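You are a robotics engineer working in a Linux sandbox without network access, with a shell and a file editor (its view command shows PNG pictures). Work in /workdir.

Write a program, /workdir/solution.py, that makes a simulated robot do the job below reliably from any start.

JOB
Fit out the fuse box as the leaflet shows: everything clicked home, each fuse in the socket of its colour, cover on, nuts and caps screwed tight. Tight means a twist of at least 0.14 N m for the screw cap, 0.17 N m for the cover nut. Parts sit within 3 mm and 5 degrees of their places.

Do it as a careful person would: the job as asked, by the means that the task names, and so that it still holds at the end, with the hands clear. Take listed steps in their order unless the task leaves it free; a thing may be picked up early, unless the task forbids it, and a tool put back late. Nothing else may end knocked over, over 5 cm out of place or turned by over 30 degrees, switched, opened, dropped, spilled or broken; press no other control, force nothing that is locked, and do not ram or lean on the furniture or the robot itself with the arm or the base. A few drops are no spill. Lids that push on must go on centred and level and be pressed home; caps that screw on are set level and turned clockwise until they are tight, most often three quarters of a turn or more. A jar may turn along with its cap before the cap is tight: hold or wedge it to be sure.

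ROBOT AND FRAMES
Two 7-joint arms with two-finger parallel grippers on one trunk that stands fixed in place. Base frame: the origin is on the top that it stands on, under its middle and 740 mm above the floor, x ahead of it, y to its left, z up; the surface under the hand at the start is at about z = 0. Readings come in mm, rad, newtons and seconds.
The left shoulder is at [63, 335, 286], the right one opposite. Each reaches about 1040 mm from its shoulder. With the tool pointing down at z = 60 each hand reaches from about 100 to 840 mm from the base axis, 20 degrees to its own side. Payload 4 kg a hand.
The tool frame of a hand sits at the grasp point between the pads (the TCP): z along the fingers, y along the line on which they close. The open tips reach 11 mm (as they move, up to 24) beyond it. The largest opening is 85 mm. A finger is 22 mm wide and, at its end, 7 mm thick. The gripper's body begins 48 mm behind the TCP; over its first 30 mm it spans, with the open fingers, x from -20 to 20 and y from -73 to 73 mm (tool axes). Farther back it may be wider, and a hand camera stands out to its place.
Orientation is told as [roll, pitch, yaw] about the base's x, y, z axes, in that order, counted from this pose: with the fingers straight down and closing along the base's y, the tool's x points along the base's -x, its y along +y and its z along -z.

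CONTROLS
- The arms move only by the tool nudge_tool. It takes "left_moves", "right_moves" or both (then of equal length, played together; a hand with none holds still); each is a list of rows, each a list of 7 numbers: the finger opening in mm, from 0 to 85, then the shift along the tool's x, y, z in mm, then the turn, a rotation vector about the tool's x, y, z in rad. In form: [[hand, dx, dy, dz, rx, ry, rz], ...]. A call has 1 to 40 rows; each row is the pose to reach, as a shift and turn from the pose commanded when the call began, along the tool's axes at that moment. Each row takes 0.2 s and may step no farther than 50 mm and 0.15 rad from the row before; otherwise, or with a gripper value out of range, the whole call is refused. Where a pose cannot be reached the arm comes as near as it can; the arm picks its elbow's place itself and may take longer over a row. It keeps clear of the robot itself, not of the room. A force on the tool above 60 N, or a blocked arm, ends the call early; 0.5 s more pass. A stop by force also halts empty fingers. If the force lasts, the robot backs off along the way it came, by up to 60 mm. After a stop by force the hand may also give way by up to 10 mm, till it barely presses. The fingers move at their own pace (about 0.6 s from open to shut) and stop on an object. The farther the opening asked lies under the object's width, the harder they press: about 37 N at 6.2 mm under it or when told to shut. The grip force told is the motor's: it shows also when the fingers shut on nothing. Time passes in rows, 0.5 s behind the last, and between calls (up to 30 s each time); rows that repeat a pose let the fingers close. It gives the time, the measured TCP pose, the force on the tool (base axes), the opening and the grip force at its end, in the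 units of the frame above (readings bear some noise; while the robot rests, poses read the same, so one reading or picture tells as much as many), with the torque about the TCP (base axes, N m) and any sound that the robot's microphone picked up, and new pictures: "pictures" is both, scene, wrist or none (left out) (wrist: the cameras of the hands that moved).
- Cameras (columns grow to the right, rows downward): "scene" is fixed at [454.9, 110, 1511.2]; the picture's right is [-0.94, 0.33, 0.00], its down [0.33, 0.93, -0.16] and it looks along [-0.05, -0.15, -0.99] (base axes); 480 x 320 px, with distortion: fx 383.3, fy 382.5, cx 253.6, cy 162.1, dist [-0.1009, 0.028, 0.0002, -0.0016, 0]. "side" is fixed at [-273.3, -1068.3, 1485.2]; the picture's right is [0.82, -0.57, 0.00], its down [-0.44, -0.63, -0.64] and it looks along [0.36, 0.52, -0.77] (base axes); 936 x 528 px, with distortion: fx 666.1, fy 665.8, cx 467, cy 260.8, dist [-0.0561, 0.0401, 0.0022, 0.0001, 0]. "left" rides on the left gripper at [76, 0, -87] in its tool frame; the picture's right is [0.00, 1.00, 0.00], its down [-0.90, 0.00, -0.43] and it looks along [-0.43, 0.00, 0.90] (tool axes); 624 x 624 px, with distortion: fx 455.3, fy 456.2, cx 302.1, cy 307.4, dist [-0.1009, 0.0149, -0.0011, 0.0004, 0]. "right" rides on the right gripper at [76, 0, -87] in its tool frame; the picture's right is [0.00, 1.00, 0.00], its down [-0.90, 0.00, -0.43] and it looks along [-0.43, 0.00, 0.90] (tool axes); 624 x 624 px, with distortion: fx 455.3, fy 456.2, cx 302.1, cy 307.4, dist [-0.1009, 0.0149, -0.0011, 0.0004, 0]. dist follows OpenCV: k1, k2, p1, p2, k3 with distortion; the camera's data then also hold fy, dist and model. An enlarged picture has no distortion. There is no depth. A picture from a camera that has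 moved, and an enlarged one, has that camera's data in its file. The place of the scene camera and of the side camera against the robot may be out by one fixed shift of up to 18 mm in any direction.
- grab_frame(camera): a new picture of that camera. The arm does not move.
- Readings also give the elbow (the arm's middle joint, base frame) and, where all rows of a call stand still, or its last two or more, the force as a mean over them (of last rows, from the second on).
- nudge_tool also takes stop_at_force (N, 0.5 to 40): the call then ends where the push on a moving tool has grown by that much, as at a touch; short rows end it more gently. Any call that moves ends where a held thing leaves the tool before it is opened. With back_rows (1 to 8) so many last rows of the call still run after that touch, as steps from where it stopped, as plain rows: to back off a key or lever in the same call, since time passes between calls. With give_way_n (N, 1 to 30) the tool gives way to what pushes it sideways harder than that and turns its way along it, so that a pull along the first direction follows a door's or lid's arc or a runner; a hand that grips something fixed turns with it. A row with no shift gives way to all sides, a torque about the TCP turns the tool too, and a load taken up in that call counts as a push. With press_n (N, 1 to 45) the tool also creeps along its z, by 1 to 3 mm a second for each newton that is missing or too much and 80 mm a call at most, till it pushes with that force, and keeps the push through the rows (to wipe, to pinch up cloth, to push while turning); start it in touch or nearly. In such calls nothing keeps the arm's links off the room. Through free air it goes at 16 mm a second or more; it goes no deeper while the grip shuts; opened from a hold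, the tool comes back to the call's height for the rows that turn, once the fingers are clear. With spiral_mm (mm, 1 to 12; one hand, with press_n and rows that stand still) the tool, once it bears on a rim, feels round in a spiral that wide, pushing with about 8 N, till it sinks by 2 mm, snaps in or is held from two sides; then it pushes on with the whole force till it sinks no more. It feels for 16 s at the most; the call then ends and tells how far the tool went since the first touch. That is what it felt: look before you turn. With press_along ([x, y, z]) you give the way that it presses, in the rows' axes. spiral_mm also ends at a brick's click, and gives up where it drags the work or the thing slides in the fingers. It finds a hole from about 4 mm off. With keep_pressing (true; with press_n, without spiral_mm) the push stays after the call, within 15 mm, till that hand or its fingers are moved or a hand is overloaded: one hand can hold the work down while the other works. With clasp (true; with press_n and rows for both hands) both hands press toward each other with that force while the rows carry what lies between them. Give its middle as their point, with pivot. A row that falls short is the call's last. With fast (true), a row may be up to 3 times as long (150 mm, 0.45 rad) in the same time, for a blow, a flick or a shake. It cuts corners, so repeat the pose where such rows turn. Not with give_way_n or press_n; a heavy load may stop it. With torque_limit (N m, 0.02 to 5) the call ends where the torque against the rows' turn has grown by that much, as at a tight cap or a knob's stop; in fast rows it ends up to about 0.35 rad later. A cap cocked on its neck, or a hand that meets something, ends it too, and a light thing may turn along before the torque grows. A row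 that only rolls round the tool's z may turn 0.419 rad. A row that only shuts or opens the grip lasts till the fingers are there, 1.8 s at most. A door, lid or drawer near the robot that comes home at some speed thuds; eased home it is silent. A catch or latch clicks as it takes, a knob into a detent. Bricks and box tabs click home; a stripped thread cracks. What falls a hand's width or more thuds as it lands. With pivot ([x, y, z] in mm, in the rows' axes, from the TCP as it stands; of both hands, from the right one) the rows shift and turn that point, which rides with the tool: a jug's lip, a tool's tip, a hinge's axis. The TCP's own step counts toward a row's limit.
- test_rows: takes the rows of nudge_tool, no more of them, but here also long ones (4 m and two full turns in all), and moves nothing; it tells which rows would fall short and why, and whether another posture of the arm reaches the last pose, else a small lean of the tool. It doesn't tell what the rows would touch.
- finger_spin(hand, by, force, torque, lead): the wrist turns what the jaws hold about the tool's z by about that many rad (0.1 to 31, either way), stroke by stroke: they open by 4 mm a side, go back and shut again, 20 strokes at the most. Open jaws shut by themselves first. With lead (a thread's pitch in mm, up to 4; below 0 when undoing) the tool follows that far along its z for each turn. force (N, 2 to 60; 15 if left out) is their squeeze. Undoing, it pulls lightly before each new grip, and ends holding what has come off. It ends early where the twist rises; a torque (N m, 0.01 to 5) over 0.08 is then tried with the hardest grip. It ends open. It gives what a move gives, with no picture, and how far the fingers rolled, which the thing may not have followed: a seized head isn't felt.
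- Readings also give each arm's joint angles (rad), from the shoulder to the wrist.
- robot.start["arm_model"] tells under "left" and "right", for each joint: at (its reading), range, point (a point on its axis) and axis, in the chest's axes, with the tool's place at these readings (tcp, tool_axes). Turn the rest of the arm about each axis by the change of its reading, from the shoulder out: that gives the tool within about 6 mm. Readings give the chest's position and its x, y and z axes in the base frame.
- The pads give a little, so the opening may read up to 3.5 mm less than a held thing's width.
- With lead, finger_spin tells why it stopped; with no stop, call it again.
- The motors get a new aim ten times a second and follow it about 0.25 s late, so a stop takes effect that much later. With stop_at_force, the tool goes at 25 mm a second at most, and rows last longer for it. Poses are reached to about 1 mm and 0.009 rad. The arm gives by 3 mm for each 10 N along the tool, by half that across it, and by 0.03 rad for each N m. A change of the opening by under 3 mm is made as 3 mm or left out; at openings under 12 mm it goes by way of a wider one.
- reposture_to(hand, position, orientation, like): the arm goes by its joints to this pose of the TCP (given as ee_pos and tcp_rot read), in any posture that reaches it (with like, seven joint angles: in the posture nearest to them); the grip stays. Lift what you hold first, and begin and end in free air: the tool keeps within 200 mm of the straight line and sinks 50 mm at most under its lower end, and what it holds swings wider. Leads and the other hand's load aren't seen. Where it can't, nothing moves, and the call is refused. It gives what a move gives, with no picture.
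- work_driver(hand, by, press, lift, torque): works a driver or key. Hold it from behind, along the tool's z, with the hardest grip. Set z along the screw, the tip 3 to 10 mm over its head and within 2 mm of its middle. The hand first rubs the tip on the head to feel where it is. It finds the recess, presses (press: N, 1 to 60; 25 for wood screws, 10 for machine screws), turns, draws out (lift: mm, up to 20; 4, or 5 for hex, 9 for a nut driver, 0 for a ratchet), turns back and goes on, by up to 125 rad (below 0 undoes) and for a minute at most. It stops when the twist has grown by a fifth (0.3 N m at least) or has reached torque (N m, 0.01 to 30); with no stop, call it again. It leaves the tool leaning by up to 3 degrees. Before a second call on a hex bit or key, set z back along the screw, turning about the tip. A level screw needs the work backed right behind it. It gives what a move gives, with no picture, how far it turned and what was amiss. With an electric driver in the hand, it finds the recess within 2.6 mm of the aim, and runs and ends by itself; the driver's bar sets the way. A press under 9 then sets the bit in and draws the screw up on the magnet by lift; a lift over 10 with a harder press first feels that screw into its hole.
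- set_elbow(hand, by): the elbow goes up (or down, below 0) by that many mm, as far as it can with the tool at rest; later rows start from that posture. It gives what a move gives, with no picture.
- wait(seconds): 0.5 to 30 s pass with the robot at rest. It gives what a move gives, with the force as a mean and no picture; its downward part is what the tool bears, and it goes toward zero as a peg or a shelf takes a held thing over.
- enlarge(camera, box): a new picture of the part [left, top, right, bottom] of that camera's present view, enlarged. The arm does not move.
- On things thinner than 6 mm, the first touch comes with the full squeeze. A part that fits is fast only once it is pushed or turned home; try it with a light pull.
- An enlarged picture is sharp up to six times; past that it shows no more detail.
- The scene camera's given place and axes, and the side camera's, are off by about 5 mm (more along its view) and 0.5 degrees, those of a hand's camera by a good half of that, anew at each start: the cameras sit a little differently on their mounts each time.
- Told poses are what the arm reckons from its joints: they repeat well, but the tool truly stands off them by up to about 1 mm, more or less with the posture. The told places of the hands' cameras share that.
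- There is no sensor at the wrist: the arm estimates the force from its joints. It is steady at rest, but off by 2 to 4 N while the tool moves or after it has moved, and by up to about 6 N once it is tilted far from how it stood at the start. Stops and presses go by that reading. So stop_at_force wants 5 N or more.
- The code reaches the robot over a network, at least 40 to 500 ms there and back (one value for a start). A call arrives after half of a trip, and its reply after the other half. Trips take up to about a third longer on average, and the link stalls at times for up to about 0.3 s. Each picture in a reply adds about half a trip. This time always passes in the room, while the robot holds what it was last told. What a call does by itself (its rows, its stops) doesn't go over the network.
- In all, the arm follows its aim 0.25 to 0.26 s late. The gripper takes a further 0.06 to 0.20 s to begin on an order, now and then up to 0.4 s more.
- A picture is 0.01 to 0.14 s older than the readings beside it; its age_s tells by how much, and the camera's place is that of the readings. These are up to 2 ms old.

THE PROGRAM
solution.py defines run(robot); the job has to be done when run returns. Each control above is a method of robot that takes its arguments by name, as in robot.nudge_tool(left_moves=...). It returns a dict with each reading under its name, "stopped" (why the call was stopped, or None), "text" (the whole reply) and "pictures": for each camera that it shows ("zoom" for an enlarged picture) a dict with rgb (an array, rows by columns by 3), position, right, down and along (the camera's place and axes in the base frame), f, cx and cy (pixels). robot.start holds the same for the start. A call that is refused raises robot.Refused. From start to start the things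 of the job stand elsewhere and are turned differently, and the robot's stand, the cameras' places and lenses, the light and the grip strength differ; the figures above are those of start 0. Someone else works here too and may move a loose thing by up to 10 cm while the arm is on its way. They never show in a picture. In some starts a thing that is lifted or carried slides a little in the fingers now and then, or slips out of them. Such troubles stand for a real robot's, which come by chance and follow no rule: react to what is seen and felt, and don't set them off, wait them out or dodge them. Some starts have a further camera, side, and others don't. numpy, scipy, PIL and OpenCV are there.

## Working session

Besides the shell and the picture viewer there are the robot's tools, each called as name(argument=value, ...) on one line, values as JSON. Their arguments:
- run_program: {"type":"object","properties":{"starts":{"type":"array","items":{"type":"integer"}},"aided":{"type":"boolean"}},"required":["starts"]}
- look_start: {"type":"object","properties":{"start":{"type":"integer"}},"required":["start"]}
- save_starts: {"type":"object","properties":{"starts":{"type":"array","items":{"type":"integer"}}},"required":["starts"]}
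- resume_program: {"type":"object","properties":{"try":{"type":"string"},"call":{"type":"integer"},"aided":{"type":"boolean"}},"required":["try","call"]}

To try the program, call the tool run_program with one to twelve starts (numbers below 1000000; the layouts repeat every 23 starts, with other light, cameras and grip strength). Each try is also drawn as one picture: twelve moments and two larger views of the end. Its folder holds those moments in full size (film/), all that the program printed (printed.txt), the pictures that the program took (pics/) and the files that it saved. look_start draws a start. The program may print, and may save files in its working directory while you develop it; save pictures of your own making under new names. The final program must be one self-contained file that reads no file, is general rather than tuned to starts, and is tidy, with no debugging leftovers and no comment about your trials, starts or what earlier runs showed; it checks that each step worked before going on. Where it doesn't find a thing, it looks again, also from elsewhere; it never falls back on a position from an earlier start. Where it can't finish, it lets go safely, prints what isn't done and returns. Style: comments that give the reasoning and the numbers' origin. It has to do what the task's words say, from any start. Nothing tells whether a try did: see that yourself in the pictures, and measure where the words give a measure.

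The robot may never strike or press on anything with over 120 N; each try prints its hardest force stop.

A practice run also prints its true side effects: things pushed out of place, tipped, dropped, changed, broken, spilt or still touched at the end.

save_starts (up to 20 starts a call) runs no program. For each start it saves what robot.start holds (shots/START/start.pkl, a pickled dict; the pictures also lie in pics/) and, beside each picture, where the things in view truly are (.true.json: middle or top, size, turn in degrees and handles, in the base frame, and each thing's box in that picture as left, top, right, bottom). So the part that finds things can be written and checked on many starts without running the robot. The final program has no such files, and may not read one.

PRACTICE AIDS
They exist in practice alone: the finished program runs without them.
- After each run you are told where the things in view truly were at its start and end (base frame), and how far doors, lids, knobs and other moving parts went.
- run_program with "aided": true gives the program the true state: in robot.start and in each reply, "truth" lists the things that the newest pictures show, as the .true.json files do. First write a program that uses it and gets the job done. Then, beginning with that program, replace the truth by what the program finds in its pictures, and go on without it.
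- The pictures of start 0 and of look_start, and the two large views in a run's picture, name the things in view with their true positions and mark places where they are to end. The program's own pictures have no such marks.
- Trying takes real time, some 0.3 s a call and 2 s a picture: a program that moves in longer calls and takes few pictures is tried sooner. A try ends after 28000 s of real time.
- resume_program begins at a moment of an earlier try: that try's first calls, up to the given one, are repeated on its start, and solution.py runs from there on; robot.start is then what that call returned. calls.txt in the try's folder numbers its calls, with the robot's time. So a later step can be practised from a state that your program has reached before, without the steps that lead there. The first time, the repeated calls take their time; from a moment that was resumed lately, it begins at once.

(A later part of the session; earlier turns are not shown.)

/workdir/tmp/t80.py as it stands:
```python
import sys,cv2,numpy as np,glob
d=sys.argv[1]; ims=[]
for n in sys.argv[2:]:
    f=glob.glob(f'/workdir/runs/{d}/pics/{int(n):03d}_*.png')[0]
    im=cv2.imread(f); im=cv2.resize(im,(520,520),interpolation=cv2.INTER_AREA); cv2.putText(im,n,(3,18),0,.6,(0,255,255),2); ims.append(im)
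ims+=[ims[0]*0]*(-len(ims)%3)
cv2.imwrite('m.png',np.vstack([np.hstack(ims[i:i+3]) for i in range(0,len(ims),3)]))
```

View /workdir/runs/035_start4616/film.png

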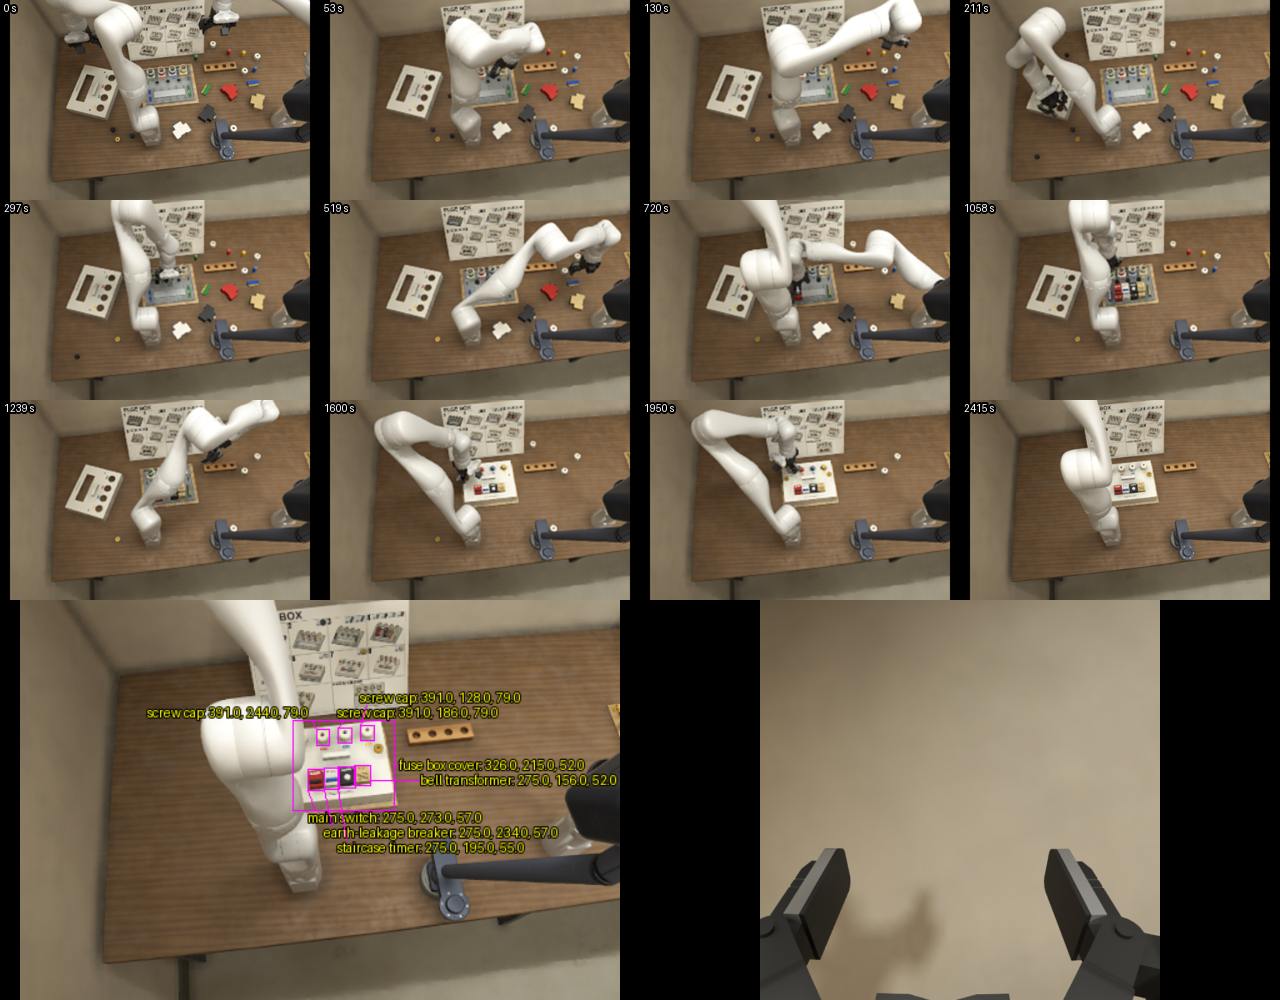

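```bash
cd /workdir; cat tmp/final.sh; echo; cat tmp/build.sh; echo; grep -c "crown" runs/0[23]*/log.txt | grep -v ":0"; echo; for f in $(grep -l crown runs/02[5-9]*/log.txt runs/03*/log.txt); do echo == $f; grep -B7 -A3 "crown touched" $f | cut -c1-200; done | head -150; echo; diff <(grep -v "# dev" runs/034_start243/solution.py) solution.py | head -120
```

```text
#!/bin/bash
# final.sh: the tidy build -> tmp/final.py
cd /workdir; cat src/[a-z]_*.py | grep -v '# dev$' | sed -e 's/ and not SKIP_SCREWING//' -e 's/ or FEEL//' | python -c "
import sys; sys.stdout.write(sys.stdin.read().rstrip()+'\n')" > tmp/final.py
python -m py_compile tmp/final.py && wc tmp/final.py; grep -n 'log(\|FEEL\|SKIP' tmp/final.py | grep -v np.log

#!/bin/bash
# build.sh [FLAG | NAME=value]...: dev build -> tmp/sol.py
cd /workdir; { cat src/[a-z]_*.py tmp/dev.py; for f in "$@"; do case "$f" in *=*) echo "$f";; *) echo "$f = True";; esac; done; } > tmp/sol.py

runs/026_start200/log.txt:18
runs/026_start205/log.txt:18
runs/027_start215/log.txt:2
runs/028_start235/log.txt:2
runs/034_start1000/log.txt:2

== runs/026_start200/log.txt
  91  269.2    shown 1.00 of 1.00
  91  269.2    last look [0.4 0.1 0. ] 0.000 support 0.67
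  98  281.9    held [-0.09  0.17 -0.7 ] [-0.  0. -0.] support 0.64
  98  281.9    tight [-0.56  0.2  -0.  ] support 0.63
  98  281.9    box [ 0.13 -0.57 -0.04] support 0.56
 102  286.8    touch 17.9 [-0.4  0.1] grip 24.4 False
 103  288.4    pressed 17.8 [-0.1  0.3] [-1.2  1.   4.7] False
 108  295.1    crown touched 1.9
 109  297.7    crown pressed 0.6 [-6.   3.5 43.5] True
 115  308.5    check [0.5 0.3 1. ] 0.000 support 0.69 ['1.00', '0.98']
 119  322.9    felt 24.4
--
 126  334.4    shown 1.00 of 1.00
 126  334.4    last look [ 0.3 -0.1 -0. ] 0.000 support 0.58
 132  347.3    held [0.33 0.36 0.11] [0. 0. 0.] support 0.68
 132  347.3    tight [0.39 0.35 0.  ] support 0.68
 132  347.3    box [-0.3 -0.   0.1] support 0.55
 136  351.8    touch 18.6 [-0.2  0. ] grip 24.9 False
 137  353.4    pressed 18.7 [-0.1  0. ] [-1.3 -1.3  1.6] False
 142  360.1    crown touched 1.6
 143  362.7    crown pressed 0.1 [-5.6  2.1 40. ] True
 149  373.3    check [-0.3  0.  -0. ] 0.000 support 0.66 ['0.99', '1.00']
 153  385.5    felt 24.9
--
 161  399.3    shown 1.00 of 1.00
 161  399.3    last look [ 0.3 -0.1 -0. ] 0.000 support 0.64
 168  414.1    held [-0.35  0.43 -0.14] [0. 0. 0.] support 0.59
 168  414.1    tight [-0.45  0.44 -0.  ] support 0.61
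 168  414.1    box [-0.38 -0.09 -0.02] support 0.54
 172  419.7    touch 18.0 [-0.1  0.1] grip 24.4 False
 173  421.3    pressed 18.0 [-0.2  0. ] [1.9 0.  2.4] False
 178  428.3    crown touched 1.8
 179  430.9    crown pressed 0.5 [-5.3  3.6 42.4] True
 185  441.4    check [-0.2  0.2  0.3] 0.000 support 0.65 ['0.99', '0.99']
 189  453.0    felt 24.4
--
 231  563.7    held [ 0.75  0.17 -1.12] [ 0.  0. -0.] support 0.66
 231  563.7    tight [ 0.03  0.15 -0.  ] support 0.66
 231  563.7    box [ 0.45  0.12 -0.06] support 0.64
 235  568.8    touch 21.7 [ 0.6 -0.2] grip 14.0 False
 236  578.0    !! nudge_tool stopped in row 5 (left hand): it sank and bears again, or is held from two sides; the commanded pose is now the measured one None
 236  578.0    spiral 18.0 [-0.8 -0.4] it sank and bears again, or is held from False
 237  579.6    pressed 17.9 [-0.7 -0.5] [-2.   0.2  2.7] False
 242  586.5    crown touched 1.5
 243  589.2    crown pressed 0.1 [-5.8  2.5 39.7] True
 249  597.7    check [ 0.  -0.2  0.4] 0.002 support 0.84 ['0.73', '0.30']
 253  609.5    felt 14.0
--
 339  802.2    close look (array([0.5, 1.6, 0. ]), 'up 1.0 quality 0.89', 1, '')
 341  804.3    shown 1.00 of 1.00
 341  804.3    last look [-0.3  0.3 -0. ] 0.001 support 0.71
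 348  816.3    held [ 0.75 -0.1  -2.13] [ 0. -0.  0.] support 0.70
 348  816.3    box [-0.29 -0.09  0.11] support 0.55
 352  821.2    touch 19.2 [0.3 0.2] grip 14.0 False
 353  823.0    pressed 19.2 [0.3 0.2] [ 0.6 -0.4  3.9] False
 358  830.4    crown touched 1.5
 359  833.0    crown pressed 0.2 [ -6.3 -15.8  42.3] True
 365  844.1    check [-0.4 -0.3 -1. ] 0.006 support 0.75 ['0.43', '0.73']
 369  857.1    felt 14.0
--
 397  929.5    shown 1.00 of 1.00
 397  929.5    last look [ 0.  -0.  -0.2] 0.004 support 0.54
 403  940.5    held [-1.18 -0.1   1.28] [-0. -0.  0.] support 0.73
 403  940.5    tight [-0.95 -0.09  0.  ] support 0.58
 403  940.5    box [ 0.18 -0.01  0.02] support 0.61
 407  948.5    touch 19.7 [-0.3 -0.1] grip 44.8 False
 408  950.1    pressed 20.4 [-0.2 -0.1] [1.  1.  1.8] False
 413  957.5    crown touched 0.9
 414  960.1    crown pressed -0.4 [ -2.  -16.4  41.3] True
 420  968.6    check [-0.7 -0.6 -0.9] 0.002 support 0.71 ['0.95', '0.97']
 424  980.6    felt 45.1
--
 446 1024.2    shown 1.00 of 1.00
 446 1024.2    last look [ 0.   0.  -0.2] 0.001 support 0.60
 452 1036.5    held [-1.5  -0.13  0.82] [-0.  -0.  -0.1] support 0.70
 452 1036.5    tight [-1.32 -0.01  0.  ] support 0.57
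 452 1036.5    box [ 0.36  0.2  -0.02] support 0.57
 456 1044.9    touch 19.5 [0.3 0.1] grip 44.8 False
 457 1046.5    pressed 19.5 [0.4 0.2] [1.4 0.1 1.3] False
 462 1053.8    crown touched 0.7
 463 1056.5    crown pressed -0.4 [ -5.7 -17.4  41.9] True
 469 1065.4    check [-0.4 -0.3 -1.3] 0.003 support 0.79 ['0.99', '0.95']
 473 1077.7    felt 44.8
--
 509 1183.2    last look [ 0.2 -0.1 -0.3] 0.001 support 0.71
 515 1195.1    held [-0.63  0.3   1.04] [ 0.  -0.  -0.1] support 0.71
 515 1195.1    tight [-0.51  0.33  0.  ] support 0.54
 515 1195.1    box [-0.16  0.19  0.08] support 0.51
 519 1202.3    touch 24.1 [-0.3 -1.1] grip 44.8 False
 520 1220.5    spiral 19.6 [-2.1 -2. ]  False
 521 1222.2    pressed 19.5 [-1.9 -2.1] [ 1.2 -0.9  1.7] False
 526 1229.3    crown touched 1.2
 527 1232.0    crown pressed -0.6 [ -3.1 -13.7  40.7] True
 533 1240.3    check [ 0.  -0.   0.3] 0.001 support 0.57 ['1.00', '1.00']
 537 1252.3    felt 44.8
--
 568 1316.0    held [-0.69 -0.23  0.87] [ 0. -0. -0.] support 0.85
 568 1316.0    tight [-0.52 -0.18  0.  ] support 0.76
 568 1316.0    box [-0.   -0.18  0.1 ] support 0.55
 572 1322.8    touch 24.7 [ 0.8 -1. ] grip 44.8 False
 573 1327.5    !! nudge_tool stopped in row 5 (right hand): it sank and bears again, or is held from two sides; the commanded pose is now the measured one None
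 573 1327.5    spiral 19.0 [ 0.2 -2.3]  it sank and bears again, or is held fro False
 574 1329.1    pressed 19.0 [ 0.2 -2.2] [ 0.9 -0.8  0.8] False
 579 1336.1    crown touched 0.9
 580 1338.7    crown pressed -0.8 [ -3.4 -13.1  41.2] True
 586 1347.5    check [ 0.8 -0.2 -1. ] 0.000 support 0.88 ['0.94', '0.92']
 590 1359.4    felt 45.1
== runs/026_start205/log.txt
  45  201.4    shown 1.00 of 1.00
  45  201.4    last look [-0.1 -0.6 -0. ] 0.000 support 0.68
  51  210.2    held [-0.12  0.09 -0.36] [-0.  0. -0.] support 0.62
  51  210.2    tight [-0.37  0.1  -0.  ] support 0.63
  51  210.2    box [-0.19 -0.09  0.09] support 0.62
  55  215.8    touch 17.8 [ 0.2 -0.2] grip 24.8 False
  56  217.5    pressed 17.7 [ 0.3 -0.2] [0.9 0.3 3.3] False
  61  225.0    crown touched 1.4
  62  227.7    crown pressed -0.1 [ -9.1 -12.   41.9] True
  68  237.8    check [0.2 0.6 0.3] 0.000 support 0.67 ['1.00', '0.99']
  72  249.0    felt 24.8
--
  79  264.2    shown 1.00 of 1.00
  79  264.2    last look [-0.4  0.4  0. ] 0.000 support 0.72
  85  274.9    held [0.59 0.25 0.6 ] [ 0.  0. -0.] support 0.70
  85  274.9    tight [0.95 0.24 0.  ] support 0.72
  85  274.9    box [-0.32  0.27  0.01] support 0.55
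  89  280.2    touch 19.2 [-0.5  0.2] grip 24.8 False
  90  282.0    pressed 19.1 [-0.5  0.2] [ 0.6 -0.1  3.4] False
  95  289.8    crown touched 1.3
  96  292.5    crown pressed 0.1 [ -9.7 -10.3  42. ] True
 102  303.4    check [ 0.2 -0.1  1.3] 0.000 support 0.80 ['0.98', '0.99']
 106  315.4    felt 24.8
--
 119  343.4    held [-0.27  0.13 -0.4 ] [ 0. -0.  0.] support 0.64
 119  343.4    tight [-0.56  0.14 -0.  ] support 0.61
 119  343.4    box [-0.43  0.66  0.23] support 0.57
 123  348.8    touch 20.0 [-0.4 -0.1] grip 24.8 False
 124  356.1    !! nudge_tool stopped in row 5 (right hand): it sank and bears again, or is held from two sides; the commanded pose is now the measured one None
 124  356.1    spiral 17.7 [-1.3 -0.8]  it sank and bears again, or is held fro False
 125  357.8    pressed 17.6 [-1.2 -0.5] [0.2 1.5 2.4] False
 130  365.8    crown touched 1.4
 131  368.5    crown pressed -0.2 [-7.9 -7.6 42.4] True
 137  377.8    check [-0.1  0.2 -0. ] 0.000 support 0.70 ['0.99', '1.00']
 141  388.7    felt 24.8
--
 213  593.9    last look [-0.3  0.6  0. ] 0.003 support 0.81
 219  603.4    held [-1.67  0.18  2.57] [ 0.   0.  -0.1] support 0.69
 219  603.4    box [-0.38 -0.18 -0.42] support 0.58
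 223  608.5    touch 19.6 [-0.1 -0. ] grip 14.0 False
 224  617.2    !! nudge_tool stopped in row 5 (left hand): it sank and bears again, or is held from two sides; the commanded pose is now the measured one None

538c538
<         red = np.where(r > np.log(253), np.maximum(red, -0.05), red)
---
>         red = np.where(r > np.log(253), np.maximum(red, 0), red)
1892a1893,1897
>         if part.flat and (seen is None or seen.quality < 0.35):
>             # Pictures from unlike postures can disagree by 5 mm; then the close one has to do alone.
>             views = views[-1:]
>             seen = find_again(views, part)
>             seen = seen if seen and seen.quality > GOOD else None
1995c2000
<         if kind.pitch and not SKIP_SCREWING:
---
>         if kind.pitch:
2068c2073
<         if support < 0.4 or purity < 0.5 or FEEL:
---
>         if support < 0.4 or purity < 0.5:
2164,2240d2168
< 
< 
< # ---- dev ----
< import pickle as _pk, time as _tm, traceback as _tb
< np.set_printoptions(precision=2, suppress=True, linewidth=200, legacy='1.25')
< _S = dict(t=0.0, n=0, t0=_tm.time())
< import builtins as _bi
< def log(*a):
<     _bi.print('%4d %6.1f' % (_S['n'], _S['t']), *a, file=_S.get('f'), flush=True)
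< def print(*a):
<     log('PRINT', *a)
<     if 'f' in _S and str(a[0]).startswith(('END', 'Trace', 'Not done')): _bi.print(_S['n'], *[str(x)[-300:] for x in a])
< class Recorder:
<     def __init__(s, robot):
<         s.r = robot; s.start = robot.start; s.Refused = robot.Refused; _S['f'] = open('log.txt', 'w'); s.f = open('record.pkl', 'wb'); s.keep('start', {}, robot.start)
<     def keep(s, name, k, reply):
<         if isinstance(reply, dict):
<             reply = dict(reply); reply['pictures'] = {c: {**p, 'rgb': cv2.imencode('.png', p['rgb'])[1]} for c, p in (reply.get('pictures') or {}).items()}
<         _pk.dump((name, k, reply), s.f); s.f.flush()
<     def __getattr__(s, name):
<         def call(**k):
<             _S['n'] += 1
<             if _tm.time() - _S['t0'] > LIMIT: raise RuntimeError('time limit')
<             try: reply = getattr(s.r, name)(**k)
<             except s.r.Refused as e:
<                 s.keep(name, k, str(e)); raise
<             s.keep(name, k, reply); _S['t'] = reply.get('time_s', _S['t'])
<             odd = reply.get('stopped') and 'as much as was asked' not in reply['stopped']
<             if odd or 'thud' in str(reply.get('heard')) or 'crack' in str(reply.get('heard')): log('   !!', name, reply.get('stopped'), reply.get('heard'))
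<             return reply
<         return call
< _run, _fit = run, Job.fit
< def _fit2(job, kind, goal):
<     log('STEP', kind, 'real %.0f cpu %.0f MB %d' % (_tm.time() - _S['t0'], _tm.process_time(), __import__('resource').getrusage(0).ru_maxrss / 1024))
<     if not any(p.installed for p in job.parts) and type(job.robot).__name__ == 'Recorder':
<         _pk.dump((job.box, [(p.kind.name, p.T, p.quality) for p in job.parts], job.socket_colours), open('layout.pkl', 'wb'))
<         log('SURVEY', len(job.parts), 'missing', [k.name for k in job.missing()], 'colours', job.socket_colours, 'least q %.2f' % min(p.quality for p in job.parts))
<     if SURVEY_ONLY: return False
<     _S['dropped'] = False; _S['step'] = _S.get('step', 0) + 1
<     if _S['step'] > STEPS: return False
<     ok = _fit(job, kind, goal)
<     if not ok: log('FAILED', kind); _S.setdefault('failed', []).append(kind.name)
<     return ok or GO_ON and len(_S['failed']) < 4
< Job.fit = _fit2
< _put_in = Job.put_in
< def _put_in2(job, place):
<     if _S.get('drop') and not _S['dropped']: _S['dropped'] = _S['rng'].random() > DROP_SHARE
<     if _S.get('drop') and not _S['dropped']:
<         _S['dropped'] = True; arm = place.arm; part = arm.part; rng = _S['rng']
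<         job.travel(arm, place.q_laden)
<         at = placed(inverse(job.box), place.at[:3, 3]); to = np.clip(at + rng.normal(0, 35, 3), [-110, -90, 0], [110, 90, 0])
<         shift = job.box[:3, :3] @ ((to - at) * [1, 1, 0]) * (.4 if part.kind is COVER_KIND else 1)
<         arm.move(pose(shift + UP * rng.uniform(0, 25)) @ arm.aim)
<         log('DROP', part.kind, placed(inverse(job.box), part.centre).round())
<         arm.release(min(arm.width + 12, WIDEST)); part.doubted = True
<         raise Trouble('dropped on purpose')
<     return _put_in(job, place)
< Job.put_in = _put_in2
< _spin = Arm.spin
< def _spin2(arm, angle, torque, lead):
<     if _S.get('odd') and angle > 0 and lead not in _S.setdefault('cocked', []):
<         _S['cocked'].append(lead); log('COCKED'); a, _ = _spin(arm, 8, torque, lead); arm.stopped = 'pretend'; return a, True
<     return _spin(arm, angle, torque, lead)
< Arm.spin = _spin2
< def run(robot):
<     global FEEL
<     _S.update(t=0.0, n=0, t0=_tm.time()); key = int(abs(robot.start['left_ee_pos'][0]) * 10 + abs(robot.start['right_ee_pos'][1]) * 1000)
<     _S.update(drop=key in DROP, rng=np.random.default_rng(key + int(_tm.time())))
<     if key in ODD:
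<         _S['odd'] = FEEL = True
<         for k in KINDS:
<             if k.crown: k.push = 3
<     try: _run(Recorder(robot) if type(robot).__name__ not in ('Fake', 'Replay') else robot)
<     except Exception: print(_tb.format_exc())
<     print('END sim %.0f' % _S['t'], 'real %.0f' % (_tm.time() - _S['t0']), _S.get('failed', ''))
< FEEL = SKIP_SCREWING = SURVEY_ONLY = GO_ON = False; DROP = []; ODD = []; DROP_SHARE = 1; STEPS = 99; LIMIT = 20000
< LIMIT=6000
```

```bash
cd /workdir/tmp; python t80.py 035_start4616 573 576 583 585 587 589 619 621 623
```

```text
(no output)
```

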